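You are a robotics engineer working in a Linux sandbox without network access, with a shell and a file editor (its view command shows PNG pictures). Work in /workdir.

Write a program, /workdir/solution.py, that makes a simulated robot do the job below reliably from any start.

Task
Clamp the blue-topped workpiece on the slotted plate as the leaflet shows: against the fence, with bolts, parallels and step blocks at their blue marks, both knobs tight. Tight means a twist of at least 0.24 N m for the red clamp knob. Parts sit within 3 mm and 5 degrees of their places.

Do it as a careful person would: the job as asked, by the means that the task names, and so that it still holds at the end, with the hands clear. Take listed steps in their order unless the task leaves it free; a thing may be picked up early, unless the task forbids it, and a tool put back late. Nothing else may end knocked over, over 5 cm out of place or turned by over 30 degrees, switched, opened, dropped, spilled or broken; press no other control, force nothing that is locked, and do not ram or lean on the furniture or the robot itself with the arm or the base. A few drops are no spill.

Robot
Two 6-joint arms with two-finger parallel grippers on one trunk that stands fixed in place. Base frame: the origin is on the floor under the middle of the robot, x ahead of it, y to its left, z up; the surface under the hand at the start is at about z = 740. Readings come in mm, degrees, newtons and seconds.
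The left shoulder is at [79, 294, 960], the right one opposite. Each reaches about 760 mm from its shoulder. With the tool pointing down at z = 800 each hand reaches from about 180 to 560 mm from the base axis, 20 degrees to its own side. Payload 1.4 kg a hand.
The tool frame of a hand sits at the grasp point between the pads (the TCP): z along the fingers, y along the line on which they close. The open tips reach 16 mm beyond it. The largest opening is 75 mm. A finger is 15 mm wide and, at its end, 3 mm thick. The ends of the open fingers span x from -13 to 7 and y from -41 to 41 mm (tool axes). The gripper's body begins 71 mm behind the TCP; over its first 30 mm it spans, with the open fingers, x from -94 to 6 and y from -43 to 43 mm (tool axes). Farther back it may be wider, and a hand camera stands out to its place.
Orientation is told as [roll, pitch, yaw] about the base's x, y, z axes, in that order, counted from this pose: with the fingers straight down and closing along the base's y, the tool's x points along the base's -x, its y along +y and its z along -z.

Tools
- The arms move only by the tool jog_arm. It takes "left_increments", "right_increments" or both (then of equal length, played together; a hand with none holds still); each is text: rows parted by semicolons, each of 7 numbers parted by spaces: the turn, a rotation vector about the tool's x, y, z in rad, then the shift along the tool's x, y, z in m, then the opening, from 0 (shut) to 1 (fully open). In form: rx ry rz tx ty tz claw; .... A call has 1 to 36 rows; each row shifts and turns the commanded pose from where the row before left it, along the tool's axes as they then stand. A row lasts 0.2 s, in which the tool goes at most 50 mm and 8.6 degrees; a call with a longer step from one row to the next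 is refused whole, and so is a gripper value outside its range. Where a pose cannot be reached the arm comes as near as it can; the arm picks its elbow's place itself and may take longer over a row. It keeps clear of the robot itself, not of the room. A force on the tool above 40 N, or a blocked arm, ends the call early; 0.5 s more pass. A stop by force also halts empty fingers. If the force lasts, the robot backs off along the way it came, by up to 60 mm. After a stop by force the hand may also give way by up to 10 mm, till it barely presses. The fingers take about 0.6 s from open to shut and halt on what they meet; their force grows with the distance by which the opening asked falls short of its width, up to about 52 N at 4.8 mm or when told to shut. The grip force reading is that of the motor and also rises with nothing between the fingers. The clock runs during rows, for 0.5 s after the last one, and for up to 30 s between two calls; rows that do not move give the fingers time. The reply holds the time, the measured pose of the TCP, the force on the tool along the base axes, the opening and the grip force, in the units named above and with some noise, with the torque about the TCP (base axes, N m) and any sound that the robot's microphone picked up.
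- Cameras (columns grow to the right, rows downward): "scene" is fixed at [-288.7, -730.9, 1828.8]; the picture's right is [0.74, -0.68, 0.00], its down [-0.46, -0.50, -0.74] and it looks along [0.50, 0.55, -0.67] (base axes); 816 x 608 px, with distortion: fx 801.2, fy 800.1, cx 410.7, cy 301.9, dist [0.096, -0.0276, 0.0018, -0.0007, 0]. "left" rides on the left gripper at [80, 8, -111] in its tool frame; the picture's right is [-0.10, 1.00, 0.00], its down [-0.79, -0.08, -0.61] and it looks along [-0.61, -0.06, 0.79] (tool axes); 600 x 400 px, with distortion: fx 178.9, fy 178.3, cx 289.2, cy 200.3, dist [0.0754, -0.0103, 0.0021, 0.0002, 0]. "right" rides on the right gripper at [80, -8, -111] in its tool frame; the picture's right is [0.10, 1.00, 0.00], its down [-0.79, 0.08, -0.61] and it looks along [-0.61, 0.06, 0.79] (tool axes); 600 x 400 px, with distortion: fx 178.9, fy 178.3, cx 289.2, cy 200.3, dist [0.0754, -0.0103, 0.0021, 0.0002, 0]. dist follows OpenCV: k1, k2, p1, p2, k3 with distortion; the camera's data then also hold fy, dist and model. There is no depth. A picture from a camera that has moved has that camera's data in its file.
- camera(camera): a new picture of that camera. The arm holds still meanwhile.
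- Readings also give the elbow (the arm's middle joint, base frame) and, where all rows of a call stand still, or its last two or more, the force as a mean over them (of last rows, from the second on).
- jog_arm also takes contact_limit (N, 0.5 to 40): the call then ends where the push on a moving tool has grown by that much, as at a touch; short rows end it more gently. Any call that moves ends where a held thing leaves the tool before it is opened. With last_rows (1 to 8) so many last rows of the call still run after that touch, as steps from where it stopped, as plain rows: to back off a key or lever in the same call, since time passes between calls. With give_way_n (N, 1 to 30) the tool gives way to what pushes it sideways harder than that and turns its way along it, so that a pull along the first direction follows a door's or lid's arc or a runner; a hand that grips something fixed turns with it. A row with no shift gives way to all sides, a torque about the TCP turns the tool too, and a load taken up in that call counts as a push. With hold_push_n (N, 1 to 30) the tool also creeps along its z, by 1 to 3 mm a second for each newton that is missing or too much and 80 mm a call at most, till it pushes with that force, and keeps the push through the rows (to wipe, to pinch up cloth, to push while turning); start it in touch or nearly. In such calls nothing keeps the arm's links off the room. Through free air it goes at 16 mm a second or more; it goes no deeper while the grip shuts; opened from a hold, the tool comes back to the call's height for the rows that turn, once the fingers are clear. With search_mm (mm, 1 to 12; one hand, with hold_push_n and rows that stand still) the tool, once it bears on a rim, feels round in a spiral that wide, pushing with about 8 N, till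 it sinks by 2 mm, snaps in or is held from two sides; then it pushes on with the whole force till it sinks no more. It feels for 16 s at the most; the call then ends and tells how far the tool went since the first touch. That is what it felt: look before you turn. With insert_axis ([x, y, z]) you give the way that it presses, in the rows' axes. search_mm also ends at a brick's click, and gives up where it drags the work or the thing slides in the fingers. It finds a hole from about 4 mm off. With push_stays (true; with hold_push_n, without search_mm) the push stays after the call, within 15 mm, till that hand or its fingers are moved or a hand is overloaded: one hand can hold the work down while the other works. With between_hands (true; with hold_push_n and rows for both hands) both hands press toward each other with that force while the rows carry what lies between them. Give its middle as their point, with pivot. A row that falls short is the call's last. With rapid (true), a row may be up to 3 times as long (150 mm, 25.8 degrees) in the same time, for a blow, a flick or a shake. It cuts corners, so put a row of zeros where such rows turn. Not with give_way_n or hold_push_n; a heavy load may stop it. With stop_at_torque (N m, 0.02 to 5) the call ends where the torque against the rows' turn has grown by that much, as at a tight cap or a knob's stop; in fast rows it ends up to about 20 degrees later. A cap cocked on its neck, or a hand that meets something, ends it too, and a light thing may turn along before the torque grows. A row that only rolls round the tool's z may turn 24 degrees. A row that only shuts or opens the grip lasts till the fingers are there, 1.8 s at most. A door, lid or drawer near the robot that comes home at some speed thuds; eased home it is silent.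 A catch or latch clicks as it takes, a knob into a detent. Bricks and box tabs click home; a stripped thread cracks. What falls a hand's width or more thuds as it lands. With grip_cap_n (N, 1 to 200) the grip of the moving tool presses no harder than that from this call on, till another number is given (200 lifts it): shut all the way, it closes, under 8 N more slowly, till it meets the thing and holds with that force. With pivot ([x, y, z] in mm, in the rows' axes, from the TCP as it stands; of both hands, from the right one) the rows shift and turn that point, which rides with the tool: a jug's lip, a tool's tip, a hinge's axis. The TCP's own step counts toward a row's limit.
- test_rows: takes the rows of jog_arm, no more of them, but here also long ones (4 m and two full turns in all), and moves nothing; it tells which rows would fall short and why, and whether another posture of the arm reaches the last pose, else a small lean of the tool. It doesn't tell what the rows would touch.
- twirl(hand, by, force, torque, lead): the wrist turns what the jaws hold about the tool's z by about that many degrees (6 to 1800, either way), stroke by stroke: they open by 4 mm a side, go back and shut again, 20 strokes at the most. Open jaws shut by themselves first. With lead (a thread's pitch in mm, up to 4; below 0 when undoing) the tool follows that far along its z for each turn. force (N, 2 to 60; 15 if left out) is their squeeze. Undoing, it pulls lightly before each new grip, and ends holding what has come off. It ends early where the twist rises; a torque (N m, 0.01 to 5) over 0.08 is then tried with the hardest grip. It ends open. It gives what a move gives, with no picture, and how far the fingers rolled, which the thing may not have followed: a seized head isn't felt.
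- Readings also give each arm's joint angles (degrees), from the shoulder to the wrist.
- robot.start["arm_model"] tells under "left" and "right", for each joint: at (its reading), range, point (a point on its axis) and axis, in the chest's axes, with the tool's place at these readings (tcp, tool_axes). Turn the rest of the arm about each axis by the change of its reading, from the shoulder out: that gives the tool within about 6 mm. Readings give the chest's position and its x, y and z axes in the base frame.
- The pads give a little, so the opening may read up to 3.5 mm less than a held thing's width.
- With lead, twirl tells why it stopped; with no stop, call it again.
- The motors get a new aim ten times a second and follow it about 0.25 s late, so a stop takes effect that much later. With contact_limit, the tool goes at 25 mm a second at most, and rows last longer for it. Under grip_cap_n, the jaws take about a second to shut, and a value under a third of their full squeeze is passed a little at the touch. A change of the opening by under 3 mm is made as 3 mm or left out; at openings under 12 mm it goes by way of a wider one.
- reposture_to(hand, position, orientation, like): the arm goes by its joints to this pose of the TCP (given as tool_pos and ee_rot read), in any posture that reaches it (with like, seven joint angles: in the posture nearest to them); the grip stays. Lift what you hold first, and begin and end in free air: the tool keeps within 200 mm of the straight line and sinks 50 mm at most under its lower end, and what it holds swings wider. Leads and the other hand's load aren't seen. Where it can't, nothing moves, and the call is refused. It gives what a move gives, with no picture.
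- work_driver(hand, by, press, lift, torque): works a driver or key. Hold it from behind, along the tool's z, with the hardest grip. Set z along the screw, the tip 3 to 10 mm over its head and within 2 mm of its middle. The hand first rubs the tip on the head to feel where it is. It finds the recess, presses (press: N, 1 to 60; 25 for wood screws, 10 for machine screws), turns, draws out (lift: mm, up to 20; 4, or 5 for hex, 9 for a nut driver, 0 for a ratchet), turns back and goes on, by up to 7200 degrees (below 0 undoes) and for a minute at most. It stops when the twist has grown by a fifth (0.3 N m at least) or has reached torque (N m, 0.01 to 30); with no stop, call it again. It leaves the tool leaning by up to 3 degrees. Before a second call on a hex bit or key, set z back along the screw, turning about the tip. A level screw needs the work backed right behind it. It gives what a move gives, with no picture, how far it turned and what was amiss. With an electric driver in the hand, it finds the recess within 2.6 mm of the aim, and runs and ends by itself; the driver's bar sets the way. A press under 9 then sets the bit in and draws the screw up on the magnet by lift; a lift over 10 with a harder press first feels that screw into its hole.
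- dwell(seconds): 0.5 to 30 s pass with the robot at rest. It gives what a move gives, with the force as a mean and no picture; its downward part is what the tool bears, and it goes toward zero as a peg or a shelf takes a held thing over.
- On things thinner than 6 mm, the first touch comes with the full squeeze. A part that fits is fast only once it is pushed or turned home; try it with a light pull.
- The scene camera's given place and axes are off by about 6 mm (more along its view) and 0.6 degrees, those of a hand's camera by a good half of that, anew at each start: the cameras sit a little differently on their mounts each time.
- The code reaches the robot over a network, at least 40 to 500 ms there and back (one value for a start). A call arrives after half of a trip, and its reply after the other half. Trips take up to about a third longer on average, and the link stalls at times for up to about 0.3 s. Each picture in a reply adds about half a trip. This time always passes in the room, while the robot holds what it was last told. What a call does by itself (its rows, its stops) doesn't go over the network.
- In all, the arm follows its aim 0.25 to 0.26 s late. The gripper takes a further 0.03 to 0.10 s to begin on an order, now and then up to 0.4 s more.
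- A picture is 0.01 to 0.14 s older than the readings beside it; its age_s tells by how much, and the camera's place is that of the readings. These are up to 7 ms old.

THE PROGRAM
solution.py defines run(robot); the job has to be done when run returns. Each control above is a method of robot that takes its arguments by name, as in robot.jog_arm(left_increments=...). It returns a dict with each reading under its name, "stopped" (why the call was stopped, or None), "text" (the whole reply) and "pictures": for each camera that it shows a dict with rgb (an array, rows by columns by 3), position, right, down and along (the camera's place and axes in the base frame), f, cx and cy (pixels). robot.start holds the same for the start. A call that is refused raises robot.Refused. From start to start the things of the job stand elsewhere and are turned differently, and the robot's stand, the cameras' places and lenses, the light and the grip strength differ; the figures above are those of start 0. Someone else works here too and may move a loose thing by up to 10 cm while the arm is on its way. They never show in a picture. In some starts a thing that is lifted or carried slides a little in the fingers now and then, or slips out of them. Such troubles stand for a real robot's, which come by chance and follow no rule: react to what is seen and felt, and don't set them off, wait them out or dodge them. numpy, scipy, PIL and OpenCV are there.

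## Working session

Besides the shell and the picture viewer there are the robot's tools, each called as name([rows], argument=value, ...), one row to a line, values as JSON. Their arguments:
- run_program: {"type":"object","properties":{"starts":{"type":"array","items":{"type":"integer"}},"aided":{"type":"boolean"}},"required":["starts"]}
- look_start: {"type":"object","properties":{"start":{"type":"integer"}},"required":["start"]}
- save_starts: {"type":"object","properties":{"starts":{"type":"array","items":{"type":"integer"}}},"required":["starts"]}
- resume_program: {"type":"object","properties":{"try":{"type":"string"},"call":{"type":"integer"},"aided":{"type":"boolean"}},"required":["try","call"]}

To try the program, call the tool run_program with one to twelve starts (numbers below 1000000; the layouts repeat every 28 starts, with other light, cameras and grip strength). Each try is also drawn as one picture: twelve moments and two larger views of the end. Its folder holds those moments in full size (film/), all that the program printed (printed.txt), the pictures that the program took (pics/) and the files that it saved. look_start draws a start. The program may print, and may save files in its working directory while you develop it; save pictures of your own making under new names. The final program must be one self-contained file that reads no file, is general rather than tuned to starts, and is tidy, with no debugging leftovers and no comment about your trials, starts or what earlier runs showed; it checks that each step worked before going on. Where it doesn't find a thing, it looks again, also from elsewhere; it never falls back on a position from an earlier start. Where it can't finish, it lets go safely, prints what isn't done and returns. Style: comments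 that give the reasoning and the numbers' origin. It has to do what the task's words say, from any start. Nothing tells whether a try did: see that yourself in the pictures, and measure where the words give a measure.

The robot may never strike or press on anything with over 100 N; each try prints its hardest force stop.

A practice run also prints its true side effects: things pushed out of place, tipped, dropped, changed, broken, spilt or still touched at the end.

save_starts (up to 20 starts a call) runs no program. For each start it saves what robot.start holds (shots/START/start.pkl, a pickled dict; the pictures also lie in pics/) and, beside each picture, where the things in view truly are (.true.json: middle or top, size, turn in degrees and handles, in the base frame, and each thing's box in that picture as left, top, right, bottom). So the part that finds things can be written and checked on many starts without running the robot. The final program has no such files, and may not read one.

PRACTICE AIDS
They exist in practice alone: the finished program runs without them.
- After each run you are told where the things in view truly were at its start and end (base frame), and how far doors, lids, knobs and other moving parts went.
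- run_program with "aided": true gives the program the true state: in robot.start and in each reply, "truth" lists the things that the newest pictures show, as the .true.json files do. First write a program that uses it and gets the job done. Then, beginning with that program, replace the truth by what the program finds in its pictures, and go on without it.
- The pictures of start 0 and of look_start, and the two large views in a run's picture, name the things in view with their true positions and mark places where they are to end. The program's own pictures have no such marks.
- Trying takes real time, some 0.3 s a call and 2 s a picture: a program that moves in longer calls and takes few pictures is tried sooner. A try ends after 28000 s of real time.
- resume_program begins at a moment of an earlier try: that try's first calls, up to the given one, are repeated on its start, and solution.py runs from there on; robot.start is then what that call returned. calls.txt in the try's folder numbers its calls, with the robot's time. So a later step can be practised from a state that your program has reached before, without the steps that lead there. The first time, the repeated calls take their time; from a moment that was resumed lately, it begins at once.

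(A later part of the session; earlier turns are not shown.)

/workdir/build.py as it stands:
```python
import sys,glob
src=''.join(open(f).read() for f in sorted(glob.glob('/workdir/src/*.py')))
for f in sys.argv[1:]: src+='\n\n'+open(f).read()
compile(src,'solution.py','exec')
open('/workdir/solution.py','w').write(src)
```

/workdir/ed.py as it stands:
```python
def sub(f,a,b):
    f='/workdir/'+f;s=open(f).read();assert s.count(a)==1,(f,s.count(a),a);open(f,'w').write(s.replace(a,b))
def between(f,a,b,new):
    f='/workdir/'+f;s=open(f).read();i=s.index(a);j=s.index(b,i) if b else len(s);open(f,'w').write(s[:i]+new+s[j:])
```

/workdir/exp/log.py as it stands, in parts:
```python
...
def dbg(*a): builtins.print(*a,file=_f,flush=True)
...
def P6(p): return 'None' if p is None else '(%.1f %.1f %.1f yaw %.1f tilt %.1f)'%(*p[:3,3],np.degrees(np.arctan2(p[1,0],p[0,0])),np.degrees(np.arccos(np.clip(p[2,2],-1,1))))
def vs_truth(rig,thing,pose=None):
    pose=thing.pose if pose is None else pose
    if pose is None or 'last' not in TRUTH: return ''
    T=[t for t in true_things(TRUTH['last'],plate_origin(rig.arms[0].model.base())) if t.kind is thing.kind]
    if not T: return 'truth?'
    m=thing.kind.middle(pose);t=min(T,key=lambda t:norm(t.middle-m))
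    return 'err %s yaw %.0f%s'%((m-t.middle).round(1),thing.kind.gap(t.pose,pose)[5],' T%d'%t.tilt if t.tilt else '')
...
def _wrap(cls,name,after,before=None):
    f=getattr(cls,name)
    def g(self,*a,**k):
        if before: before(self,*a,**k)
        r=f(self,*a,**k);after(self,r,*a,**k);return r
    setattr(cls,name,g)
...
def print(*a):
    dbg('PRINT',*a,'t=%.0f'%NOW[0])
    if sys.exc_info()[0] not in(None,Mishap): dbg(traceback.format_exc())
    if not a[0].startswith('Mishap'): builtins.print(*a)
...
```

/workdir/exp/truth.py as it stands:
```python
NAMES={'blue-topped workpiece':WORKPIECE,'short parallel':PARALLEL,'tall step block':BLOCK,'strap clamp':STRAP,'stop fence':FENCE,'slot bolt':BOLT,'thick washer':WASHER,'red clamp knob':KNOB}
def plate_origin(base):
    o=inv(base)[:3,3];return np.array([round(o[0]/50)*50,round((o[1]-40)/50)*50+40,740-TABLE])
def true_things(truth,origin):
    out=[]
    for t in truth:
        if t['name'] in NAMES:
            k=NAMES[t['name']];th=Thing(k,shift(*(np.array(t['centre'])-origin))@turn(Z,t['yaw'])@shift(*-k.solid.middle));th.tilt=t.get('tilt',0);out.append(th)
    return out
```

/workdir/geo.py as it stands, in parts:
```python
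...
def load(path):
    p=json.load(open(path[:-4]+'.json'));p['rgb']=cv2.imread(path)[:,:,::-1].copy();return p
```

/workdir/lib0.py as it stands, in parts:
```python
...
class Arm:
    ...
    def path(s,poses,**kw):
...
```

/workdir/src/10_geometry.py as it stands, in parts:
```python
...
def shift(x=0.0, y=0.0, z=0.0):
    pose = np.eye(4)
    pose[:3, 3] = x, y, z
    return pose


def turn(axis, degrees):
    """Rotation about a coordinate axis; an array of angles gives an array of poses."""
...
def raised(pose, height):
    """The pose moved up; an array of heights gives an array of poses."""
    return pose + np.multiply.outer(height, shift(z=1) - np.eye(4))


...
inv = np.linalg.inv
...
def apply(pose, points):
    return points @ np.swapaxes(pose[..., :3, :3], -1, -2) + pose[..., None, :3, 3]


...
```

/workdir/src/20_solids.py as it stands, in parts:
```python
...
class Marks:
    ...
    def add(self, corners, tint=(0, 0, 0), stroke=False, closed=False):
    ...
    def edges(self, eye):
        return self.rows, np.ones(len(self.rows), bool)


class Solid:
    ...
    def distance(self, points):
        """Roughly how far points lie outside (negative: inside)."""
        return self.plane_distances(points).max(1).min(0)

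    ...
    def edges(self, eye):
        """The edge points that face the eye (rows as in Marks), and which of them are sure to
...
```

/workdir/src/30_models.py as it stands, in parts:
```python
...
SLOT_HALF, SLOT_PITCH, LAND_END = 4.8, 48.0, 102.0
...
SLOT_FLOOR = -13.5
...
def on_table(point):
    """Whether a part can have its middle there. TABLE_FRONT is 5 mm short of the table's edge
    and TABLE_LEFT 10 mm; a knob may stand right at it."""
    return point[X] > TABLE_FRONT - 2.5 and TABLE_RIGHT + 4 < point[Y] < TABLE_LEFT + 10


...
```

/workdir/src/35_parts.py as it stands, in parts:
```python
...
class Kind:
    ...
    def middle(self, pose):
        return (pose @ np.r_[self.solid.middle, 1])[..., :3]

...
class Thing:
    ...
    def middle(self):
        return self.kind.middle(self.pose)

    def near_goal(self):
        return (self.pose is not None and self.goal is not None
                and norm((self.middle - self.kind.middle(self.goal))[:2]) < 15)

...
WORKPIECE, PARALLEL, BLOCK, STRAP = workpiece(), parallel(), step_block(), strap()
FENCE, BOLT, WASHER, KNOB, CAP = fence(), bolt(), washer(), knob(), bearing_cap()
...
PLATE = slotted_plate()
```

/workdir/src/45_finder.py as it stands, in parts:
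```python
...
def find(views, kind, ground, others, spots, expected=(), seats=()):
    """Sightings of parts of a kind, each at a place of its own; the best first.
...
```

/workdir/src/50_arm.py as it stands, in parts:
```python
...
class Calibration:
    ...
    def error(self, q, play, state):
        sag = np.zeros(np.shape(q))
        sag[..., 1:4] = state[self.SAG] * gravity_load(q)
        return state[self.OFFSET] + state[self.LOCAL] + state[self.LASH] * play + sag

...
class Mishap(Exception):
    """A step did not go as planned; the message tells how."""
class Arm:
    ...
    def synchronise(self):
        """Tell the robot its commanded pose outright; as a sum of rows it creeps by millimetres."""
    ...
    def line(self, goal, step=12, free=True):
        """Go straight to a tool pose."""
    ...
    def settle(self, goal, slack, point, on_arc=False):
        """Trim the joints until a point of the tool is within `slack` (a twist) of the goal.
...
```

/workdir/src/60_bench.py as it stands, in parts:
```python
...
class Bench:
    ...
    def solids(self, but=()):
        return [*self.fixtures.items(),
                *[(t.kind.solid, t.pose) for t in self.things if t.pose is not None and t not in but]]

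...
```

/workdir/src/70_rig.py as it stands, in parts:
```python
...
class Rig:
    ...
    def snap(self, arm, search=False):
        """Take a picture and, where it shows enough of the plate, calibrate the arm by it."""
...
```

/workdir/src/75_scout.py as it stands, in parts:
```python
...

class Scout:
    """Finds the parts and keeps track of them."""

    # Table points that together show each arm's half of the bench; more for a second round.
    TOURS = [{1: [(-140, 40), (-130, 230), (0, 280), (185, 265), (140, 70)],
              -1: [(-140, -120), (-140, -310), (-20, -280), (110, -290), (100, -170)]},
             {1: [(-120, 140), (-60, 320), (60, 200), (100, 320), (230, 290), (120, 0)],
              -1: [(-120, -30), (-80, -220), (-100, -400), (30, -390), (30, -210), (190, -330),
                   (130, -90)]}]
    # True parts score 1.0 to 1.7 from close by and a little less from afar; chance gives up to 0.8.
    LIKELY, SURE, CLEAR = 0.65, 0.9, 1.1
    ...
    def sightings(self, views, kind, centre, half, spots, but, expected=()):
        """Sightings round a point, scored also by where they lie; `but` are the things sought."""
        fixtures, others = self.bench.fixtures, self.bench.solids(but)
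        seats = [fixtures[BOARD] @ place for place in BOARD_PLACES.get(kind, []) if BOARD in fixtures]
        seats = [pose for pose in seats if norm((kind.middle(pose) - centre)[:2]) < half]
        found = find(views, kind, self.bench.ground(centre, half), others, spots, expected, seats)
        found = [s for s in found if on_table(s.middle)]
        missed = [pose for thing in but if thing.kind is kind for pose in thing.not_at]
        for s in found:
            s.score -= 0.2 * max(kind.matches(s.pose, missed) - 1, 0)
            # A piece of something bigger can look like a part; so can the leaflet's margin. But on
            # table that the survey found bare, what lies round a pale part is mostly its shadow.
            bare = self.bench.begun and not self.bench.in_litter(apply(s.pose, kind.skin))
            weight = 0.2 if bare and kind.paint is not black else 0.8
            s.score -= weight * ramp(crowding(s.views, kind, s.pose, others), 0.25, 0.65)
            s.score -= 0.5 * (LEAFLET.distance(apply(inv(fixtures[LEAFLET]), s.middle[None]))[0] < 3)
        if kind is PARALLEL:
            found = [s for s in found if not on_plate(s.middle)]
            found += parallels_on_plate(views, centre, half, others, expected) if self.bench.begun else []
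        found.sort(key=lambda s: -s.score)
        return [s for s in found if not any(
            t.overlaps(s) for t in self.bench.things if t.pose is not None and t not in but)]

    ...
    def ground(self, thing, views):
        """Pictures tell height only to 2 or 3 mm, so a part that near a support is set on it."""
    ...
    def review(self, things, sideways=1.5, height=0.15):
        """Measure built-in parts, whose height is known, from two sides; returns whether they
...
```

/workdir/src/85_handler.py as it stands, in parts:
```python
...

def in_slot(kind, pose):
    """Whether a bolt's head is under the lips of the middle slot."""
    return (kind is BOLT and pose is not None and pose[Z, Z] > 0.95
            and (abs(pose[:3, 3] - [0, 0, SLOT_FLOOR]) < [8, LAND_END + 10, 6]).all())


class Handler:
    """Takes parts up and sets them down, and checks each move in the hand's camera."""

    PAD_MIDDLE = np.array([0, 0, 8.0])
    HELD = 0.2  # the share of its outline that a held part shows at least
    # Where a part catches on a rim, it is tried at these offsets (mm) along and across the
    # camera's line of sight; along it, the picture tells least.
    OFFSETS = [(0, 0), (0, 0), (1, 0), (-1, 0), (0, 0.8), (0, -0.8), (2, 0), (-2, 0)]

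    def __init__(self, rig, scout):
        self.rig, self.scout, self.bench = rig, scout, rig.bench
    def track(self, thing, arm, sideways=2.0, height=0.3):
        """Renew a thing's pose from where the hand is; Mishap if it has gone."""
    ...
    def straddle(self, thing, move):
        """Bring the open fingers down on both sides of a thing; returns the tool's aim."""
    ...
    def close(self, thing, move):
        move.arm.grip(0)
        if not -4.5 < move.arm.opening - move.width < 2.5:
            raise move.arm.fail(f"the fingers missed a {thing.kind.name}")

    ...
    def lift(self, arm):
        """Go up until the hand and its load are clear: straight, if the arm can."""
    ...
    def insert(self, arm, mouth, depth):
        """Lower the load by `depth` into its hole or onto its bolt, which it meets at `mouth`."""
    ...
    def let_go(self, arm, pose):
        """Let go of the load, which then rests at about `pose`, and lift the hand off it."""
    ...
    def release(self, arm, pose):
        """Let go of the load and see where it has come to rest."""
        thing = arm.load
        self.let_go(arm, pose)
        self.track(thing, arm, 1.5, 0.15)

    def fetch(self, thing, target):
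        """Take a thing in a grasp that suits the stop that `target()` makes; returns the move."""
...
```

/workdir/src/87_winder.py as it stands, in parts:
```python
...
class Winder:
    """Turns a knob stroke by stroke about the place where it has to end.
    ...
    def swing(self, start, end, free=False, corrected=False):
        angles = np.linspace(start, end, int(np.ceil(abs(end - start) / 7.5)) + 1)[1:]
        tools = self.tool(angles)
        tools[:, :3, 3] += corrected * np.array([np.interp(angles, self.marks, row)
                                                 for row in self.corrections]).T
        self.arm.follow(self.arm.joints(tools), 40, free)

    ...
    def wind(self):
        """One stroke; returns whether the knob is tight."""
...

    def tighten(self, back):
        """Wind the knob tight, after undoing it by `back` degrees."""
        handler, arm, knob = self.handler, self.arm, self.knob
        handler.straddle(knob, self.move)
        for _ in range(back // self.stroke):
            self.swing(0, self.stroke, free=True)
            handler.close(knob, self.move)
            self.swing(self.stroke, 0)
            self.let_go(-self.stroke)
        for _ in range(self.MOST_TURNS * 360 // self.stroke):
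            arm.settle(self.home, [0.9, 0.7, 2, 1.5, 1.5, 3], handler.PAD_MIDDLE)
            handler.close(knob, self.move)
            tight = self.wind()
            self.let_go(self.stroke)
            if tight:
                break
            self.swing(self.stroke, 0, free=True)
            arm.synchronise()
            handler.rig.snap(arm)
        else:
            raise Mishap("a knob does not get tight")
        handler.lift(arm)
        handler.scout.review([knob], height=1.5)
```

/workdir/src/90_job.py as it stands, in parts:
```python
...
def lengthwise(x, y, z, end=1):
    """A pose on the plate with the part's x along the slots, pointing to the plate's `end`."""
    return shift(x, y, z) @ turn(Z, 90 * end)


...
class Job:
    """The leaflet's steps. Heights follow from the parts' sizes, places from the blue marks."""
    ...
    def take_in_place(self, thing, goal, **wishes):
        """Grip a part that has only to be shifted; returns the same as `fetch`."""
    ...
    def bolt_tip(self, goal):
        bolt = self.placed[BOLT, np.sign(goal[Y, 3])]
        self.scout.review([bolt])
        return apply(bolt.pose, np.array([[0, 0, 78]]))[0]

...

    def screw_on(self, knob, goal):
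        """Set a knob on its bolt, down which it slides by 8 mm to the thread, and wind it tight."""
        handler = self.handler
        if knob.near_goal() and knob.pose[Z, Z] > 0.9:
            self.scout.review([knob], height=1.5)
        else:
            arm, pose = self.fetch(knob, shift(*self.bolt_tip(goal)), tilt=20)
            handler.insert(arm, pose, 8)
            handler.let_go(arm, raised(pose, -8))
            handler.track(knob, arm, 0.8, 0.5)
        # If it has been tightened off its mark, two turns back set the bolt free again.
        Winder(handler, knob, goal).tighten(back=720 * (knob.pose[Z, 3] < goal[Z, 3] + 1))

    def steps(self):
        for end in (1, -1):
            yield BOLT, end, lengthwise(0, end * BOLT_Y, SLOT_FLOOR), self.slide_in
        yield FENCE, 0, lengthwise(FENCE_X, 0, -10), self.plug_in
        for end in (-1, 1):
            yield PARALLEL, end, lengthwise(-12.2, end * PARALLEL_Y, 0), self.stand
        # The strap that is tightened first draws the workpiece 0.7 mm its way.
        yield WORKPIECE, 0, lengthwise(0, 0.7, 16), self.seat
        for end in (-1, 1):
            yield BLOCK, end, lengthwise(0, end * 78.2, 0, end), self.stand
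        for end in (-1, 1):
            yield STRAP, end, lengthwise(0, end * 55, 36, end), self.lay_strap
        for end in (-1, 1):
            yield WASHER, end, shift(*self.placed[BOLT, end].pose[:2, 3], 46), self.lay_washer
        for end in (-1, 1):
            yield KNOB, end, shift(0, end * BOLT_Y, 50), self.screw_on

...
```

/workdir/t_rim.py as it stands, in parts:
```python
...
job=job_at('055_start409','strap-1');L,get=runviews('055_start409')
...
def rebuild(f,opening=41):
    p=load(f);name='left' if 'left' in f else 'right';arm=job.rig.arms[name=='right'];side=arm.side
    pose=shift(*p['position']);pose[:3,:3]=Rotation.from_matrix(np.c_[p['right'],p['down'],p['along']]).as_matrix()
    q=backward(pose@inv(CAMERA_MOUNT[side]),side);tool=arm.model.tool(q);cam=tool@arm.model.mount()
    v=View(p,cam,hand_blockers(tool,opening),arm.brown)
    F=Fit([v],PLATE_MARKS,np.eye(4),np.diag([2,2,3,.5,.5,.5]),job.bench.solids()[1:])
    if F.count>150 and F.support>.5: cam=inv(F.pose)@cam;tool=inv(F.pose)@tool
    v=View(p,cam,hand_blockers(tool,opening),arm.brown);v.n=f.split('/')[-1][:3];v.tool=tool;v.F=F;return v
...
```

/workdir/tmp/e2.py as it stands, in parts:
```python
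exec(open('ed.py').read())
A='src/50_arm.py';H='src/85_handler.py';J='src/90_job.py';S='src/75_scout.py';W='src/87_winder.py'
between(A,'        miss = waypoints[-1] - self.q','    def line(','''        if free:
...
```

```bash
cd /workdir && export OMP_NUM_THREADS=1 && python - <<'E'
from ed import *
between('src/87_winder.py','    def tighten(self, back):',None,'''    def leave(self):
        self.handler.lift(self.arm)
        self.handler.scout.review([self.knob], height=1.5)

    def loosen(self):
        """Two turns back set the bolt and the strap free again."""
        self.handler.straddle(self.knob, self.move)
        for _ in range(720 // self.stroke):
            self.swing(0, self.stroke, free=True)
            self.handler.close(self.knob, self.move)
            self.swing(self.stroke, 0)
            self.let_go(-self.stroke)
        self.leave()

    def tighten(self):
        handler, arm, knob = self.handler, self.arm, self.knob
        handler.straddle(knob, self.move)
        for _ in range(self.MOST_TURNS * 360 // self.stroke):
            arm.settle(self.home, [0.9, 0.7, 2, 1.5, 1.5, 3], handler.PAD_MIDDLE)
            handler.close(knob, self.move)
            tight = self.wind()
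            self.let_go(self.stroke)
            if tight:
                return self.leave()
            self.swing(self.stroke, 0, free=True)
            arm.synchronise()
            handler.rig.snap(arm)
        raise Mishap("a knob does not get tight")
''')
between('src/90_job.py','    def screw_on(self, knob, goal):','    def steps(self):','''    def slide_back(self, strap):
        """Under its knob a strap cannot be lifted, but it can be slid to its place."""
        self.scout.review([strap])
        if strap.error() > 1.5:
            arm, pose = self.take_in_place(strap, strap.goal, tilt=25)
            tool = raised(pose, 0.5) @ inv(arm.hold)
            arm.line(tool, 3, free=False)
            arm.settle(tool, [0.6, 0.6, 1.2, 1.5, 1.5, 1], arm.hold[:3, 3])
            self.handler.release(arm, pose)

    def screw_on(self, knob, goal):
        """Set a knob on its bolt, down which it slides by 8 mm to the thread, and wind it tight."""
        handler, strap = self.handler, self.placed[STRAP, np.sign(goal[Y, 3])]
        if knob.near_goal() and knob.pose[Z, Z] > 0.9:
            self.scout.review([knob], height=1.5)
            if knob.pose[Z, 3] < goal[Z, 3] + 1:  # it is tight, but something is off its place
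                Winder(handler, knob, goal).loosen()
            self.slide_back(strap)
        else:
            arm, pose = self.fetch(knob, shift(*self.bolt_tip(goal)), tilt=20)
            handler.insert(arm, pose, 8)
            handler.let_go(arm, raised(pose, -8))
            handler.track(knob, arm, 0.8, 0.5)
        Winder(handler, knob, goal).tighten()
        # While it is loose, the bolt rubs along the strap's slot and may work it off its place.
        self.scout.review([strap])
        if strap.error() > 2.5:
            raise Mishap(f"a strap has crept {strap.error():.1f} mm off its place")

''')
sub('src/75_scout.py','''        found = [s for s in found if on_table(s.middle)]
''','''        found = [s for s in found if on_table(s.middle) and not in_plate(kind, s.pose)]
''')
sub('src/75_scout.py','''class Scout:
    """Finds the parts and keeps track of them."""
''','''def in_slot(kind, pose):
    """Whether a bolt's head is under the lips of the middle slot."""
    return (kind is BOLT and pose is not None and pose[Z, Z] > 0.95
            and (abs(pose[:3, 3] - [0, 0, SLOT_FLOOR]) < [8, LAND_END + 10, 6]).all())


def in_plate(kind, pose):
    """Whether a part would reach into the plate's metal, even if it was sighted 3 mm too low.
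    Then what has been seen are the plate's own edges."""
    depth = PLATE.distance(apply(raised(pose, 3), kind.skin))
    return (depth < -2).mean() > 0.1 and not in_slot(kind, pose)


class Scout:
    """Finds the parts and keeps track of them."""
''')
between('src/85_handler.py','def in_slot(kind, pose):','class Handler:','')
E
sed -n 1,8p src/85_handler.py; python - <<'E'
import sys,os; sys.path.insert(0,'/workdir')
from t_rim import *
V=[rebuild('runs/054_start409/pics/%d_left.png'%n) for n in (569,573)]
A.pose=None
for s in find(V,STRAP,job.bench.ground(np.array([-10,138,-12.]),35),job.bench.solids([A]),2):
    print('%.2f'%s.score,s.middle.round(),s.fit.count,(PLATE.distance(apply(raised(s.pose,3),STRAP.skin))<-2).mean(),in_plate(STRAP,s.pose))
for dz in (-4,-2,0,2): print((PLATE.distance(apply(raised(lengthwise(32,0,-10+dz),3),FENCE.skin))<-2).mean())
# all poses ever believed in the logged runs
import collections;C=collections.Counter();N=0
for f in sorted(glob.glob('runs/05[0235]_*/log.pkl')):
    L=pickle.load(open(f,'rb'));seen=set()
    for s in L['snaps']:
        for n,p in s['things']:
            if p is not None and (n,p.tobytes()) not in seen:
                seen.add((n,p.tobytes()));N+=1
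                if abs(p[0,3])<130 and abs(p[1,3])<220 and in_plate(KIND[n],p): print(f,s['n'],n,KIND[n].middle(p).round(),p[2,:3].round(2))
print(N)
E
```

```text
# ---------------------------------------------------------------- handling parts

class Handler:
    """Takes parts up and sets them down, and checks each move in the hand's camera."""

    PAD_MIDDLE = np.array([0, 0, 8.0])
1.02 [-28. 138. -13.] 34 0.2329192546583851 True
0.22 [-15. 166.   2.] 186 0.049689440993788817 False
0.00 [  2. 147. -25.] 0 0.5031055900621118 True
0.00 [-16. 141. -25.] 0 0.6801242236024845 True
0.07981220657276995
0.056338028169014086
0.056338028169014086
0.028169014084507043
6118
```

```bash
cd /workdir && cat > exp/force.py <<'E'
_so=Job.screw_on;_st=dict(n=0,ph=0)
def _key(job): return int(round(job.rig.arms[0].robot.start['left_tool_pos'][0]*10))
def _sow(self,knob,goal):
    end=np.sign(goal[Y,3])
    if not _st['n'] and end==(1 if _key(self)%3 else -1):
        _st['n']=1;strap=self.placed[STRAP,end];g=strap.goal;strap.goal=shift(y=-4*end)@g
        dbg('PRINT hook: displacing strap',end)
        try: self.slide_back(strap)
        finally: strap.goal=g
    _so(self,knob,goal)
Job.screw_on=_sow
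_wrap(Job,'slide_back',lambda s,r,t:dbg('PRINT slide_back',P6(t.pose),'err %.1f'%t.error(),vs_truth(s.rig,t)))
_ls=Job.lay_strap
def _lsw(self,thing,goal):
    if not _st['ph'] and _key(self)%2:
        _st['ph']=1;dbg('PRINT hook: phantom')
        thing.pose=shift(-28,138,-13)@turn(X,90)@shift(z=-5)
        loc,tr=self.scout.locate,self.handler.track
        self.scout.locate=lambda *a:None;self.handler.track=lambda t,arm,*a:self.rig.snap(arm)
        try: self.fetch(thing,goal,tilt=25)
        finally: del self.scout.locate,self.handler.track
        dbg('PRINT hook: phantom came free?!')
    _ls(self,thing,goal)
Job.lay_strap=_lsw
E
python build.py exp/truth.py exp/log.py exp/force.py
```

```text
(no output)
```

run_program(starts=[385,386,388,391,392,393,394,395], aided=true)

```text
start 385: the program ran to its end; ended at 3839 s after 2405 calls; force stops 0; side effects: none; picture: runs/056_start385/film.png
truly, at the start (base frame, mm): stop fence middle [528.0, -366.0, 767.0], turned 32.0 degrees; blue-topped workpiece middle [371.0, 220.0, 750.0], turned 169.0 degrees; slot bolt middle [594.0, -279.0, 787.0], turned -79.0 degrees; short parallel middle [387.0, 6.0, 748.0], turned 103.0 degrees; tall step block middle [634.0, 106.0, 762.0], turned 76.0 degrees; strap clamp middle [544.0, 164.0, 745.0], turned -91.0 degrees; thick washer middle [447.0, -307.0, 759.0], turned -79.0 degrees; slot bolt middle [607.0, -346.0, 787.0], turned -79.0 degrees; short parallel middle [371.0, 108.0, 748.0], turned -72.0 degrees; tall step block middle [689.0, 199.0, 762.0], turned -154.0 degrees; strap clamp middle [600.0, 193.0, 745.0], turned -91.0 degrees; thick washer middle [460.0, -374.0, 759.0], turned -79.0 degrees; red clamp knob middle [352.0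, -105.0, 750.0], turned -152.0 degrees; red clamp knob middle [362.0, -368.0, 758.0], turned -96.0 degrees; float bowl middle [260.0, 615.0, 766.0], turned 0.0 degrees; red sealing washer middle [330.0, 615.0, 758.0], turned 0.0 degrees
truly, at the end (base frame, mm): stop fence middle [532.0, -60.0, 779.0], turned 90.0 degrees; blue-topped workpiece middle [500.0, -61.0, 796.0], turned 90.0 degrees; slot bolt middle [500.0, -18.0, 796.0], turned -95.0 degrees; short parallel middle [489.0, -80.0, 778.0], turned 90.0 degrees; tall step block middle [499.0, -138.0, 792.0], turned -90.0 degrees; strap clamp middle [500.0, -114.0, 811.0], turned -90.0 degrees; thick washer middle [500.0, -102.0, 818.0], turned -73.0 degrees; slot bolt middle [500.0, -102.0, 796.0], turned -95.0 degrees; short parallel middle [489.0, -39.0, 778.0], turned -90.0 degrees; tall step block middle [500.0, 18.0, 792.0], turned 90.0 degrees; strap clamp middle [500.0, -4.0, 811.0], turned 90.0 degrees; thick washer middle [500.0, -18.0, 818.0], turned -70.0 degrees; red clamp knob middle [500.0, -102.0, 830.0], turned 56.0 degrees; red clamp knob middle [500.0, -18.0, 830.0], turned -134.0 degrees; float bowl middle [260.0, 615.0, 766.0], turned 0.0 degrees; red sealing washer middle [330.0, 615.0, 758.0], turned 0.0 degrees
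The workpiece is clamped.

start 386: the program ran to its end; ended at 2864 s after 1841 calls; force stops 0; side effects: none; picture: runs/056_start386/film.png
truly, at the start (base frame, mm): stop fence middle [442.0, -229.0, 759.0], turned -25.0 degrees; blue-topped workpiece middle [266.0, 228.0, 750.0], turned -148.0 degrees; slot bolt middle [513.0, -325.0, 787.0], turned -90.0 degrees; short parallel middle [314.0, 121.0, 748.0], turned 180.0 degrees; tall step block middle [518.0, 65.0, 762.0], turned -18.0 degrees; strap clamp middle [445.0, 178.0, 745.0], turned -81.0 degrees; thick washer middle [363.0, -325.0, 759.0], turned -90.0 degrees; slot bolt middle [513.0, -393.0, 787.0], turned -90.0 degrees; short parallel middle [356.0, 184.0, 748.0], turned 158.0 degrees; tall step block middle [631.0, 214.0, 762.0], turned -48.0 degrees; strap clamp middle [510.0, 173.0, 745.0], turned 81.0 degrees; thick washer middle [363.0, -393.0, 759.0], turned -90.0 degrees; red clamp knob middle [263.0, -99.0, 750.0], turned -11.0 degrees; red clamp knob middle [315.0, -259.0, 750.0], turned 41.0 degrees; clamping kit board middle [403.0, -359.0, 752.0], turned -90.0 degrees; bearing cap middle [330.0, -455.0, 746.0], turned 0.0 degrees
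truly, at the end (base frame, mm): stop fence middle [432.0, -60.0, 779.0], turned 90.0 degrees; blue-topped workpiece middle [400.0, -62.0, 796.0], turned 90.0 degrees; slot bolt middle [400.0, -16.0, 796.0], turned -95.0 degrees; short parallel middle [388.0, -81.0, 778.0], turned -90.0 degrees; tall step block middle [400.0, -139.0, 792.0], turned -90.0 degrees; strap clamp middle [400.0, -114.0, 811.0], turned -89.0 degrees; thick washer middle [399.0, -103.0, 818.0], turned 0.0 degrees; slot bolt middle [400.0, -103.0, 796.0], turned -95.0 degrees; short parallel middle [388.0, -39.0, 778.0], turned 90.0 degrees; tall step block middle [400.0, 18.0, 792.0], turned 91.0 degrees; strap clamp middle [400.0, -5.0, 811.0], turned 91.0 degrees; thick washer middle [400.0, -16.0, 818.0], turned 75.0 degrees; red clamp knob middle [400.0, -103.0, 830.0], turned -89.0 degrees; red clamp knob middle [400.0, -16.0, 830.0], turned -38.0 degrees; bearing cap middle [330.0, -455.0, 746.0], turned 0.0 degrees; short gib strip middle [273.0, -586.0, 751.0], turned 0.0 degrees
The workpiece is clamped.

start 388: the program ran to its end; ended at 3321 s after 2098 calls; force stops 0; side effects: none; picture: runs/056_start388/film.png
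truly, at the start (base frame, mm): stop fence middle [422.0, -184.0, 759.0], turned 85.0 degrees; blue-topped workpiece middle [266.0, 270.0, 750.0], turned -119.0 degrees; slot bolt middle [477.0, -254.0, 787.0], turned -88.0 degrees; short parallel middle [315.0, 187.0, 748.0], turned -133.0 degrees; tall step block middle [494.0, 196.0, 762.0], turned -96.0 degrees; strap clamp middle [385.0, 322.0, 745.0], turned 57.0 degrees; thick washer middle [328.0, -261.0, 759.0], turned -88.0 degrees; slot bolt middle [480.0, -322.0, 787.0], turned -88.0 degrees; short parallel middle [468.0, 308.0, 748.0], turned -86.0 degrees; tall step block middle [646.0, 264.0, 762.0], turned 6.0 degrees; strap clamp middle [513.0, 259.0, 745.0], turned -163.0 degrees; thick washer middle [330.0, -328.0, 759.0], turned -88.0 degrees; red clamp knob middle [275.0, -185.0, 750.0], turned -51.0 degrees; red clamp knob middle [233.0, -349.0, 758.0], turned 156.0 degrees; clamping kit board middle [369.0, -293.0, 752.0], turned -88.0 degrees; bearing cap middle [330.0, -405.0, 746.0], turned 0.0 degrees
truly, at the end (base frame, mm): stop fence middle [432.0, -10.0, 779.0], turned 90.0 degrees; blue-topped workpiece middle [400.0, -10.0, 796.0], turned 90.0 degrees; slot bolt middle [400.0, 33.0, 796.0], turned -95.0 degrees; short parallel middle [389.0, -31.0, 778.0], turned -89.0 degrees; tall step block middle [399.0, -90.0, 792.0], turned -88.0 degrees; strap clamp middle [400.0, 42.0, 811.0], turned 89.0 degrees; thick washer middle [400.0, -53.0, 818.0], turned -25.0 degrees; slot bolt middle [400.0, -53.0, 796.0], turned -95.0 degrees; short parallel middle [389.0, 10.0, 778.0], turned -90.0 degrees; tall step block middle [400.0, 69.0, 792.0], turned 89.0 degrees; strap clamp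 middle [399.0, -64.0, 811.0], turned -90.0 degrees; thick washer middle [400.0, 33.0, 818.0], turned 32.0 degrees; red clamp knob middle [400.0, -52.0, 830.0], turned -42.0 degrees; red clamp knob middle [400.0, 33.0, 830.0], turned -46.0 degrees; short gib strip middle [273.0, -536.0, 751.0], turned 0.0 degrees; long gib strip middle [323.0, -548.0, 751.0], turned 0.0 degrees
The workpiece is clamped.

start 391: the program ran to its end; ended at 2499 s after 1852 calls; force stops 0; side effects: none; picture: runs/056_start391/film.png
truly, at the start (base frame, mm): stop fence middle [485.0, -267.0, 759.0], turned 89.0 degrees; blue-topped workpiece middle [265.0, 219.0, 750.0], turned 149.0 degrees; slot bolt middle [517.0, -349.0, 787.0], turned -84.0 degrees; short parallel middle [316.0, 111.0, 748.0], turned -7.0 degrees; tall step block middle [526.0, -20.0, 762.0], turned -39.0 degrees; strap clamp middle [432.0, 116.0, 745.0], turned 70.0 degrees; thick washer middle [368.0, -365.0, 759.0], turned -84.0 degrees; slot bolt middle [524.0, -417.0, 787.0], turned -84.0 degrees; short parallel middle [474.0, 193.0, 748.0], turned 82.0 degrees; tall step block middle [553.0, 227.0, 762.0], turned 91.0 degrees; strap clamp middle [494.0, 113.0, 745.0], turned -105.0 degrees; thick washer middle [375.0, -433.0, 759.0], turned -84.0 degrees; red clamp knob middle [268.0, -260.0, 750.0], turned -146.0 degrees; red clamp knob middle [238.0, -389.0, 750.0], turned -51.0 degrees; clamping kit board middle [411.0, -395.0, 752.0], turned -84.0 degrees; bearing cap middle [330.0, -505.0, 746.0], turned 0.0 degrees
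truly, at the end (base frame, mm): stop fence middle [432.0, -110.0, 779.0], turned 90.0 degrees; blue-topped workpiece middle [400.0, -110.0, 796.0], turned -90.0 degrees; slot bolt middle [400.0, -66.0, 796.0], turned -95.0 degrees; short parallel middle [388.0, -130.0, 778.0], turned -90.0 degrees; tall step block middle [400.0, -188.0, 792.0], turned -90.0 degrees; strap clamp middle [400.0, -164.0, 811.0], turned -89.0 degrees; thick washer middle [399.0, -153.0, 818.0], turned 0.0 degrees; slot bolt middle [400.0, -153.0, 796.0], turned -95.0 degrees; short parallel middle [388.0, -90.0, 778.0], turned 91.0 degrees; tall step block middle [400.0, -31.0, 792.0], turned 90.0 degrees; strap clamp middle [399.0, -55.0, 811.0], turned 89.0 degrees; thick washer middle [399.0, -66.0, 818.0], turned -10.0 degrees; red clamp knob middle [400.0, -153.0, 830.0], turned 25.0 degrees; red clamp knob middle [400.0, -66.0, 830.0], turned 175.0 degrees; red sealing washer middle [230.0, 565.0, 758.0], turned 0.0 degrees; knurled bowl nut middle [285.0, 565.0, 755.0], turned 0.0 degrees
The workpiece is clamped.

start 392: the program ran to its end; ended at 1337 s after 682 calls; force stops 13, the hardest at 51 N; side effects: none; picture: runs/056_start392/film.png
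truly, at the start (base frame, mm): stop fence middle [513.0, -127.0, 759.0], turned -157.0 degrees; blue-topped workpiece middle [262.0, 322.0, 750.0], turned 96.0 degrees; slot bolt middle [532.0, -225.0, 787.0], turned -93.0 degrees; short parallel middle [271.0, 242.0, 748.0], turned 72.0 degrees; tall step block middle [543.0, 125.0, 762.0], turned 83.0 degrees; strap clamp middle [409.0, 266.0, 745.0], turned -81.0 degrees; thick washer middle [382.0, -218.0, 759.0], turned -93.0 degrees; slot bolt middle [529.0, -293.0, 787.0], turned -93.0 degrees; short parallel middle [352.0, 281.0, 748.0], turned -173.0 degrees; tall step block middle [644.0, 345.0, 762.0], turned -131.0 degrees; strap clamp middle [538.0, 217.0, 745.0], turned -94.0 degrees; thick washer middle [379.0, -285.0, 759.0], turned -93.0 degrees; red clamp knob middle [253.0, -9.0, 750.0], turned -31.0 degrees; red clamp knob middle [317.0, -272.0, 758.0], turned 178.0 degrees; clamping kit board middle [421.0, -254.0, 752.0], turned -93.0 degrees; bearing cap middle [330.0, -355.0, 746.0], turned 0.0 degrees
truly, at the end (base frame, mm): stop fence middle [432.0, 40.0, 779.0], turned -90.0 degrees; blue-topped workpiece middle [400.0, 40.0, 796.0], turned 90.0 degrees; slot bolt middle [401.0, 83.0, 795.0], turned -91.0 degrees; short parallel middle [388.0, 21.0, 778.0], turned -90.0 degrees; tall step block middle [399.0, -38.0, 792.0], turned -89.0 degrees; strap clamp middle [409.0, 266.0, 745.0], turned -81.0 degrees; thick washer middle [382.0, -217.0, 759.0], turned -93.0 degrees; slot bolt middle [400.0, -2.0, 795.0], turned -92.0 degrees; short parallel middle [388.0, 59.0, 778.0], turned -90.0 degrees; tall step block middle [400.0, 118.0, 792.0], turned 91.0 degrees; strap clamp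 middle [538.0, 217.0, 745.0], turned -94.0 degrees; thick washer middle [379.0, -285.0, 759.0], turned -93.0 degrees; red clamp knob middle [253.0, -9.0, 750.0], turned -31.0 degrees; red clamp knob middle [317.0, -272.0, 758.0], turned 178.0 degrees; short gib strip middle [273.0, -486.0, 751.0], turned 0.0 degrees; long gib strip middle [323.0, -498.0, 751.0], turned 0.0 degrees
Not done: a strap could not be put in its place; strap not placed; strap not placed; washer not placed; washer not placed; knob not placed; knob not placed.

start 393: the program ran to its end; ended at 2738 s after 1634 calls; force stops 0; side effects: none; picture: runs/056_start393/film.png
truly, at the start (base frame, mm): stop fence middle [597.0, -270.0, 759.0], turned 64.0 degrees; blue-topped workpiece middle [293.0, 365.0, 750.0], turned -88.0 degrees; slot bolt middle [586.0, -125.0, 787.0], turned -91.0 degrees; short parallel middle [381.0, 279.0, 748.0], turned -87.0 degrees; tall step block middle [669.0, 317.0, 762.0], turned -158.0 degrees; strap clamp middle [586.0, 256.0, 745.0], turned -54.0 degrees; thick washer middle [436.0, -122.0, 759.0], turned -91.0 degrees; slot bolt middle [585.0, -193.0, 787.0], turned -91.0 degrees; short parallel middle [401.0, 372.0, 748.0], turned -160.0 degrees; tall step block middle [672.0, 385.0, 762.0], turned 18.0 degrees; strap clamp middle [606.0, 342.0, 745.0], turned -91.0 degrees; thick washer middle [435.0, -190.0, 759.0], turned -91.0 degrees; red clamp knob middle [291.0, -142.0, 750.0], turned -163.0 degrees; red clamp knob middle [296.0, -272.0, 750.0], turned 35.0 degrees; clamping kit board middle [475.0, -157.0, 752.0], turned -91.0 degrees; bearing cap middle [380.0, -305.0, 746.0], turned 0.0 degrees
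truly, at the end (base frame, mm): stop fence middle [482.0, 90.0, 779.0], turned 90.0 degrees; blue-topped workpiece middle [450.0, 90.0, 796.0], turned -90.0 degrees; slot bolt middle [450.0, 132.0, 796.0], turned -95.0 degrees; short parallel middle [438.0, 70.0, 778.0], turned -90.0 degrees; tall step block middle [449.0, 12.0, 792.0], turned -89.0 degrees; strap clamp middle [450.0, 35.0, 811.0], turned -90.0 degrees; thick washer middle [450.0, 47.0, 818.0], turned 124.0 degrees; slot bolt middle [450.0, 47.0, 796.0], turned -95.0 degrees; short parallel middle [439.0, 110.0, 778.0], turned -90.0 degrees; tall step block middle [451.0, 168.0, 792.0], turned 90.0 degrees; strap clamp middle [450.0, 145.0, 811.0], turned 91.0 degrees; thick washer middle [450.0, 132.0, 818.0], turned -19.0 degrees; red clamp knob middle [450.0, 48.0, 830.0], turned 91.0 degrees; red clamp knob middle [450.0, 132.0, 830.0], turned -137.0 degrees; short gib strip middle [323.0, -436.0, 751.0], turned 0.0 degrees; long gib strip middle [373.0, -448.0, 751.0], turned 0.0 degrees
The workpiece is clamped.

start 394: the program ran to its end; ended at 1100 s after 634 calls; force stops 13, the hardest at 49 N; side effects: none; picture: runs/056_start394/film.png
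truly, at the start (base frame, mm): stop fence middle [494.0, -191.0, 769.0], turned -97.0 degrees; blue-topped workpiece middle [299.0, 210.0, 750.0], turned -100.0 degrees; slot bolt middle [567.0, -158.0, 787.0], turned -74.0 degrees; short parallel middle [378.0, 260.0, 748.0], turned -23.0 degrees; tall step block middle [597.0, 235.0, 762.0], turned -172.0 degrees; strap clamp middle [489.0, 231.0, 745.0], turned 179.0 degrees; thick washer middle [422.0, -198.0, 759.0], turned -74.0 degrees; slot bolt middle [585.0, -223.0, 787.0], turned -74.0 degrees; short parallel middle [483.0, 313.0, 748.0], turned 91.0 degrees; tall step block middle [649.0, 330.0, 762.0], turned -121.0 degrees; strap clamp middle [570.0, 319.0, 745.0], turned -136.0 degrees; thick washer middle [440.0, -264.0, 759.0], turned -74.0 degrees; red clamp knob middle [339.0, -68.0, 750.0], turned 119.0 degrees; red clamp knob middle [386.0, -243.0, 758.0], turned 121.0 degrees; clamping kit board middle [470.0, -220.0, 752.0], turned -74.0 degrees; float bowl middle [210.0, 715.0, 766.0], turned 0.0 degrees
truly, at the end (base frame, mm): stop fence middle [482.0, 40.0, 779.0], turned -91.0 degrees; blue-topped workpiece middle [450.0, 41.0, 796.0], turned -91.0 degrees; slot bolt middle [450.0, 83.0, 795.0], turned -90.0 degrees; short parallel middle [439.0, 20.0, 778.0], turned -90.0 degrees; tall step block middle [451.0, -39.0, 792.0], turned -90.0 degrees; strap clamp middle [489.0, 231.0, 745.0], turned 179.0 degrees; thick washer middle [422.0, -198.0, 759.0], turned -74.0 degrees; slot bolt middle [450.0, -3.0, 795.0], turned -91.0 degrees; short parallel middle [438.0, 60.0, 778.0], turned 91.0 degrees; tall step block middle [450.0, 118.0, 792.0], turned 91.0 degrees; strap clamp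 middle [570.0, 319.0, 745.0], turned -136.0 degrees; thick washer middle [440.0, -264.0, 759.0], turned -74.0 degrees; red clamp knob middle [339.0, -68.0, 750.0], turned 119.0 degrees; red clamp knob middle [386.0, -243.0, 758.0], turned 121.0 degrees; short gib strip middle [323.0, -486.0, 751.0], turned 0.0 degrees; long gib strip middle [373.0, -498.0, 751.0], turned 0.0 degrees
Not done: a strap could not be put in its place; strap not placed; strap not placed; washer not placed; washer not placed; knob not placed; knob not placed.

start 395: the program ran to its end; ended at 1332 s after 761 calls; force stops 13, the hardest at 51 N; side effects: mt plate is still touched; picture: runs/056_start395/film.png
truly, at the start (base frame, mm): stop fence middle [531.0, -80.0, 759.0], turned 153.0 degrees; blue-topped workpiece middle [262.0, 272.0, 750.0], turned -30.0 degrees; slot bolt middle [517.0, -248.0, 787.0], turned -86.0 degrees; short parallel middle [275.0, 88.0, 748.0], turned -17.0 degrees; tall step block middle [497.0, 155.0, 762.0], turned 91.0 degrees; strap clamp middle [429.0, 250.0, 745.0], turned -95.0 degrees; thick washer middle [367.0, -257.0, 759.0], turned -86.0 degrees; slot bolt middle [521.0, -316.0, 787.0], turned -86.0 degrees; short parallel middle [353.0, 219.0, 748.0], turned -7.0 degrees; tall step block middle [645.0, 259.0, 762.0], turned -64.0 degrees; strap clamp middle [578.0, 231.0, 745.0], turned -60.0 degrees; thick washer middle [371.0, -325.0, 759.0], turned -86.0 degrees; red clamp knob middle [292.0, -193.0, 750.0], turned -67.0 degrees; red clamp knob middle [223.0, -346.0, 750.0], turned -57.0 degrees; clamping kit board middle [409.0, -289.0, 752.0], turned -86.0 degrees; bearing cap middle [330.0, -405.0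, 746.0], turned 0.0 degrees
truly, at the end (base frame, mm): stop fence middle [432.0, -10.0, 779.0], turned -90.0 degrees; blue-topped workpiece middle [399.0, -14.0, 796.0], turned -92.0 degrees; slot bolt middle [400.0, 33.0, 795.0], turned -91.0 degrees; short parallel middle [387.0, -30.0, 778.0], turned -90.0 degrees; tall step block middle [400.0, -88.0, 792.0], turned -91.0 degrees; strap clamp middle [429.0, 250.0, 745.0], turned -95.0 degrees; thick washer middle [367.0, -257.0, 759.0], turned -86.0 degrees; slot bolt middle [400.0, -52.0, 795.0], turned -88.0 degrees; short parallel middle [388.0, 10.0, 778.0], turned 89.0 degrees; tall step block middle [400.0, 67.0, 792.0], turned 89.0 degrees; strap clamp middle [578.0, 231.0, 745.0], turned -60.0 degrees; thick washer middle [371.0, -325.0, 759.0], turned -86.0 degrees; red clamp knob middle [292.0, -193.0, 750.0], turned -67.0 degrees; red clamp knob middle [223.0, -346.0, 750.0], turned -57.0 degrees; short gib strip middle [273.0, -536.0, 751.0], turned 0.0 degrees; bearing cap middle [330.0, -405.0, 746.0], turned 0.0 degrees
Not done: a strap could not be put in its place; strap not placed; strap not placed; washer not placed; washer not placed; knob not placed; knob not placed.
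```

```bash
cd /workdir; for r in runs/056_*; do echo "== $r"; grep -E "^PRINT|^Traceback|ABANDON" $r/dbg.txt | cut -c1-125 | uniq -w 50 | head -14; done; for r in 392 394 395; do awk '/hook: phantom/{f=1} f' runs/056_start$r/dbg.txt | grep -E "lift|see_load|HALT|grip" | head -9 | cut -c1-170; done; echo; grep -h "  lift " runs/056_start{385,386,388,391,393}/dbg.txt runs/055*/dbg.txt | sed 's/step block/block/; s/[][,]//g' | awk '{r=$5/$3; k=$2; if(!(k in m)||r<m[k])m[k]=r; if(!(k in d)||$3-$5>d[k])d[k]=$3-$5; if(!(k in f)||$9<f[k])f[k]=$9} END{for(k in m)print k,"min ratio",m[k],"max short",d[k],"min Fz",f[k]}'
```

```text
== runs/056_start385
PRINT Mishap: a parallel is 1.9 mm off its place. t=584
PRINT Mishap: a parallel is 2.0 mm off its place. t=617
PRINT Mishap: a step block is 1.6 mm off its place. t=990
PRINT Mishap: a strap is 2.2 mm off its place. t=1430
PRINT hook: displacing strap 1.0
PRINT slide_back (-0.1 50.1 36.0 yaw 90.0 tilt 0.0) err 0.9 err [-0.1  1.1  0. ] yaw 0
PRINT Mishap: a strap has crept 5.5 mm off its place. t=3055
PRINT slide_back (-0.4 55.3 36.0 yaw 90.3 tilt 0.0) err 0.5 err [-0.4  0.3 -0. ] yaw 0
PRINT Mishap: a knob is 3.0 mm off its place. t=3470
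PRINT slide_back (-0.1 55.9 35.8 yaw 90.3 tilt 0.1) err 1.0 err [-0.1 -0.1 -0.2] yaw 0
PRINT The workpiece is clamped. t=3839
== runs/056_start386
PRINT Mishap: a workpiece is not where it was expected. t=558
PRINT Mishap: a step block does not sit in the fingers as it should. t=755
PRINT Mishap: a strap is 2.9 mm off its place. t=1136
PRINT hook: displacing strap 1.0
PRINT slide_back (-0.6 51.0 36.0 yaw 90.0 tilt 0.0) err 0.6 err [-0.6  0.   0. ] yaw 0
PRINT Mishap: a strap has crept 4.4 mm off its place. t=2515
PRINT slide_back (-1.0 55.5 36.0 yaw 90.0 tilt 0.0) err 1.1 err [-1.  -0.5  0. ] yaw -1
PRINT The workpiece is clamped. t=2864
== runs/056_start388
PRINT Mishap: a step block is 2.1 mm off its place. t=694
PRINT Mishap: a step block is not where it was expected. t=738
PRINT hook: phantom
  ABANDON 55 rose 3.7 F [11.4, 12.4, -23.0]
PRINT Mishap: a strap does not come free. t=996
PRINT Mishap: a strap is 2.0 mm off its place. t=1341
PRINT hook: displacing strap -1.0
PRINT slide_back (1.1 -52.2 36.0 yaw -90.8 tilt 0.0) err 1.6 err [ 0.1 -0.2 -0. ] yaw 0
PRINT Mishap: a strap has crept 3.2 mm off its place. t=2166
PRINT slide_back (-0.4 -53.0 36.0 yaw -90.7 tilt 0.0) err 2.1 err [-0.4 -1.  -0. ] yaw -1
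PRINT Mishap: a strap has crept 2.8 mm off its place. t=2485
PRINT slide_back (-0.7 -54.6 36.0 yaw -89.5 tilt 0.0) err 0.8 err [ 0.3 -0.6 -0. ] yaw 1
PRINT The workpiece is clamped. t=3321
== runs/056_start391
PRINT Mishap: a parallel is 2.2 mm off its place. t=501
PRINT Mishap: the fingers did not get down round a workpiece. t=655
PRINT hook: displacing strap 1.0
PRINT slide_back (0.0 50.7 36.0 yaw 90.0 tilt 0.1) err 0.3 err [ 0.  -0.3 -0. ] yaw -0
PRINT Mishap: a strap has crept 4.6 mm off its place. t=2182
PRINT slide_back (-0.7 54.6 36.0 yaw 90.0 tilt 0.0) err 0.8 err [ 0.3 -0.4  0. ] yaw 0
PRINT The workpiece is clamped. t=2499
== runs/056_start392
PRINT Mishap: a parallel is not where it was expected. t=549
PRINT hook: phantom
PRINT Mishap: the left arm was stopped (stopped in row 5 (left hand): the force on the tool passed its limit at 43 N (the rea
PRINT Not done: a strap could not be put in its place; strap not placed; strap not placed; washer not placed; washer not plac
== runs/056_start393
PRINT hook: displacing strap 1.0
PRINT slide_back (0.4 50.4 36.0 yaw 90.2 tilt 0.1) err 0.7 err [ 0.4  0.4 -0. ] yaw -1
PRINT Mishap: a strap has crept 5.1 mm off its place. t=2408
PRINT slide_back (-0.7 55.5 36.0 yaw 90.0 tilt 0.0) err 0.9 err [ 0.3 -0.5  0. ] yaw 0
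PRINT The workpiece is clamped. t=2738
== runs/056_start394
PRINT Mishap: a step block is 1.5 mm off its place. t=805
PRINT hook: phantom
PRINT Mishap: the left arm was stopped (stopped in row 6 (left hand): the force on the tool passed its limit at 40 N (the rea
PRINT Not done: a strap could not be put in its place; strap not placed; strap not placed; washer not placed; washer not plac
== runs/056_start395
PRINT Mishap: a parallel is 2.3 mm off its place. t=640
PRINT Mishap: a step block is not where it was expected. t=1099
PRINT hook: phantom
PRINT Mishap: the left arm was stopped (stopped in row 6 (left hand): the force on the tool passed its limit at 40 N (the rea
PRINT Not done: a strap could not be put in its place; strap not placed; strap not placed; washer not placed; washer not plac
     grip 26.0 -> 25.8
     grip 0.0 -> 7.8
  !! HALT the left arm was stopped (stopped in row 5 (left hand): the force on the tool passed its limit at 43 N (the readings are from after the stop); the commanded pos
     grip 0.0 -> 7.8
  !! HALT the left arm was stopped (stopped in row 5 (left hand): the force on the tool passed its limit at 42 N (the readings are from after the stop); the commanded pos
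     grip 0.0 -> 7.8
  !! HALT the left arm was stopped (stopped in row 5 (left hand): the force on the tool passed its limit at 41 N (the readings are from after the stop); the commanded pos
     grip 0.0 -> 7.8
  !! HALT the left arm was stopped (stopped in row 6 (left hand): the force on the tool passed its limit at 44 N (the readings are from after the stop); the commanded pos
     grip 26.0 -> 25.9
     grip 0.0 -> 7.9
  !! HALT the left arm was stopped (stopped in row 6 (left hand): the force on the tool passed its limit at 40 N (the readings are from after the stop); the commanded pos
     grip 0.0 -> 7.9
  !! HALT the left arm was stopped (stopped in row 6 (left hand): the force on the tool passed its limit at 40 N (the readings are from after the stop); the commanded pos
     grip 0.0 -> 7.9
  !! HALT the left arm was stopped (stopped in row 6 (left hand): the force on the tool passed its limit at 40 N (the readings are from after the stop); the commanded pos
     grip 0.0 -> 7.9
  !! HALT the left arm was stopped (stopped in row 6 (left hand): the force on the tool passed its limit at 40 N (the readings are from after the stop); the commanded pos
     grip 26.0 -> 26.6
     grip 0.0 -> 7.8
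  !! HALT the left arm was stopped (stopped in row 6 (left hand): the force on the tool passed its limit at 40 N (the readings are from after the stop); the commanded pos
     grip 0.0 -> 7.8
  !! HALT the left arm was stopped (stopped in row 6 (left hand): the force on the tool passed its limit at 41 N (the readings are from after the stop); the commanded pos
     grip 0.0 -> 7.8
  !! HALT the left arm was stopped (stopped in row 6 (left hand): the force on the tool passed its limit at 41 N (the readings are from after the stop); the commanded pos
     grip 0.0 -> 7.8
  !! HALT the left arm was stopped (stopped in row 6 (left hand): the force on the tool passed its limit at 41 N (the readings are from after the stop); the commanded pos

fence min ratio 0.812727 max short 10.3 min Fz -5.2
washer min ratio 0.95 max short 2 min Fz -3.7
block min ratio 0.630909 max short 21.3 min Fz -5.8
workpiece min ratio 0.770909 max short 12.6 min Fz -5.6
strap min ratio 0.854545 max short 8 min Fz -4.1
bolt min ratio 0.886 max short 5.7 min Fz -3.4
knob min ratio 0.934545 max short 3.6 min Fz -4.3
parallel min ratio 0.886667 max short 6.8 min Fz -4.5
```

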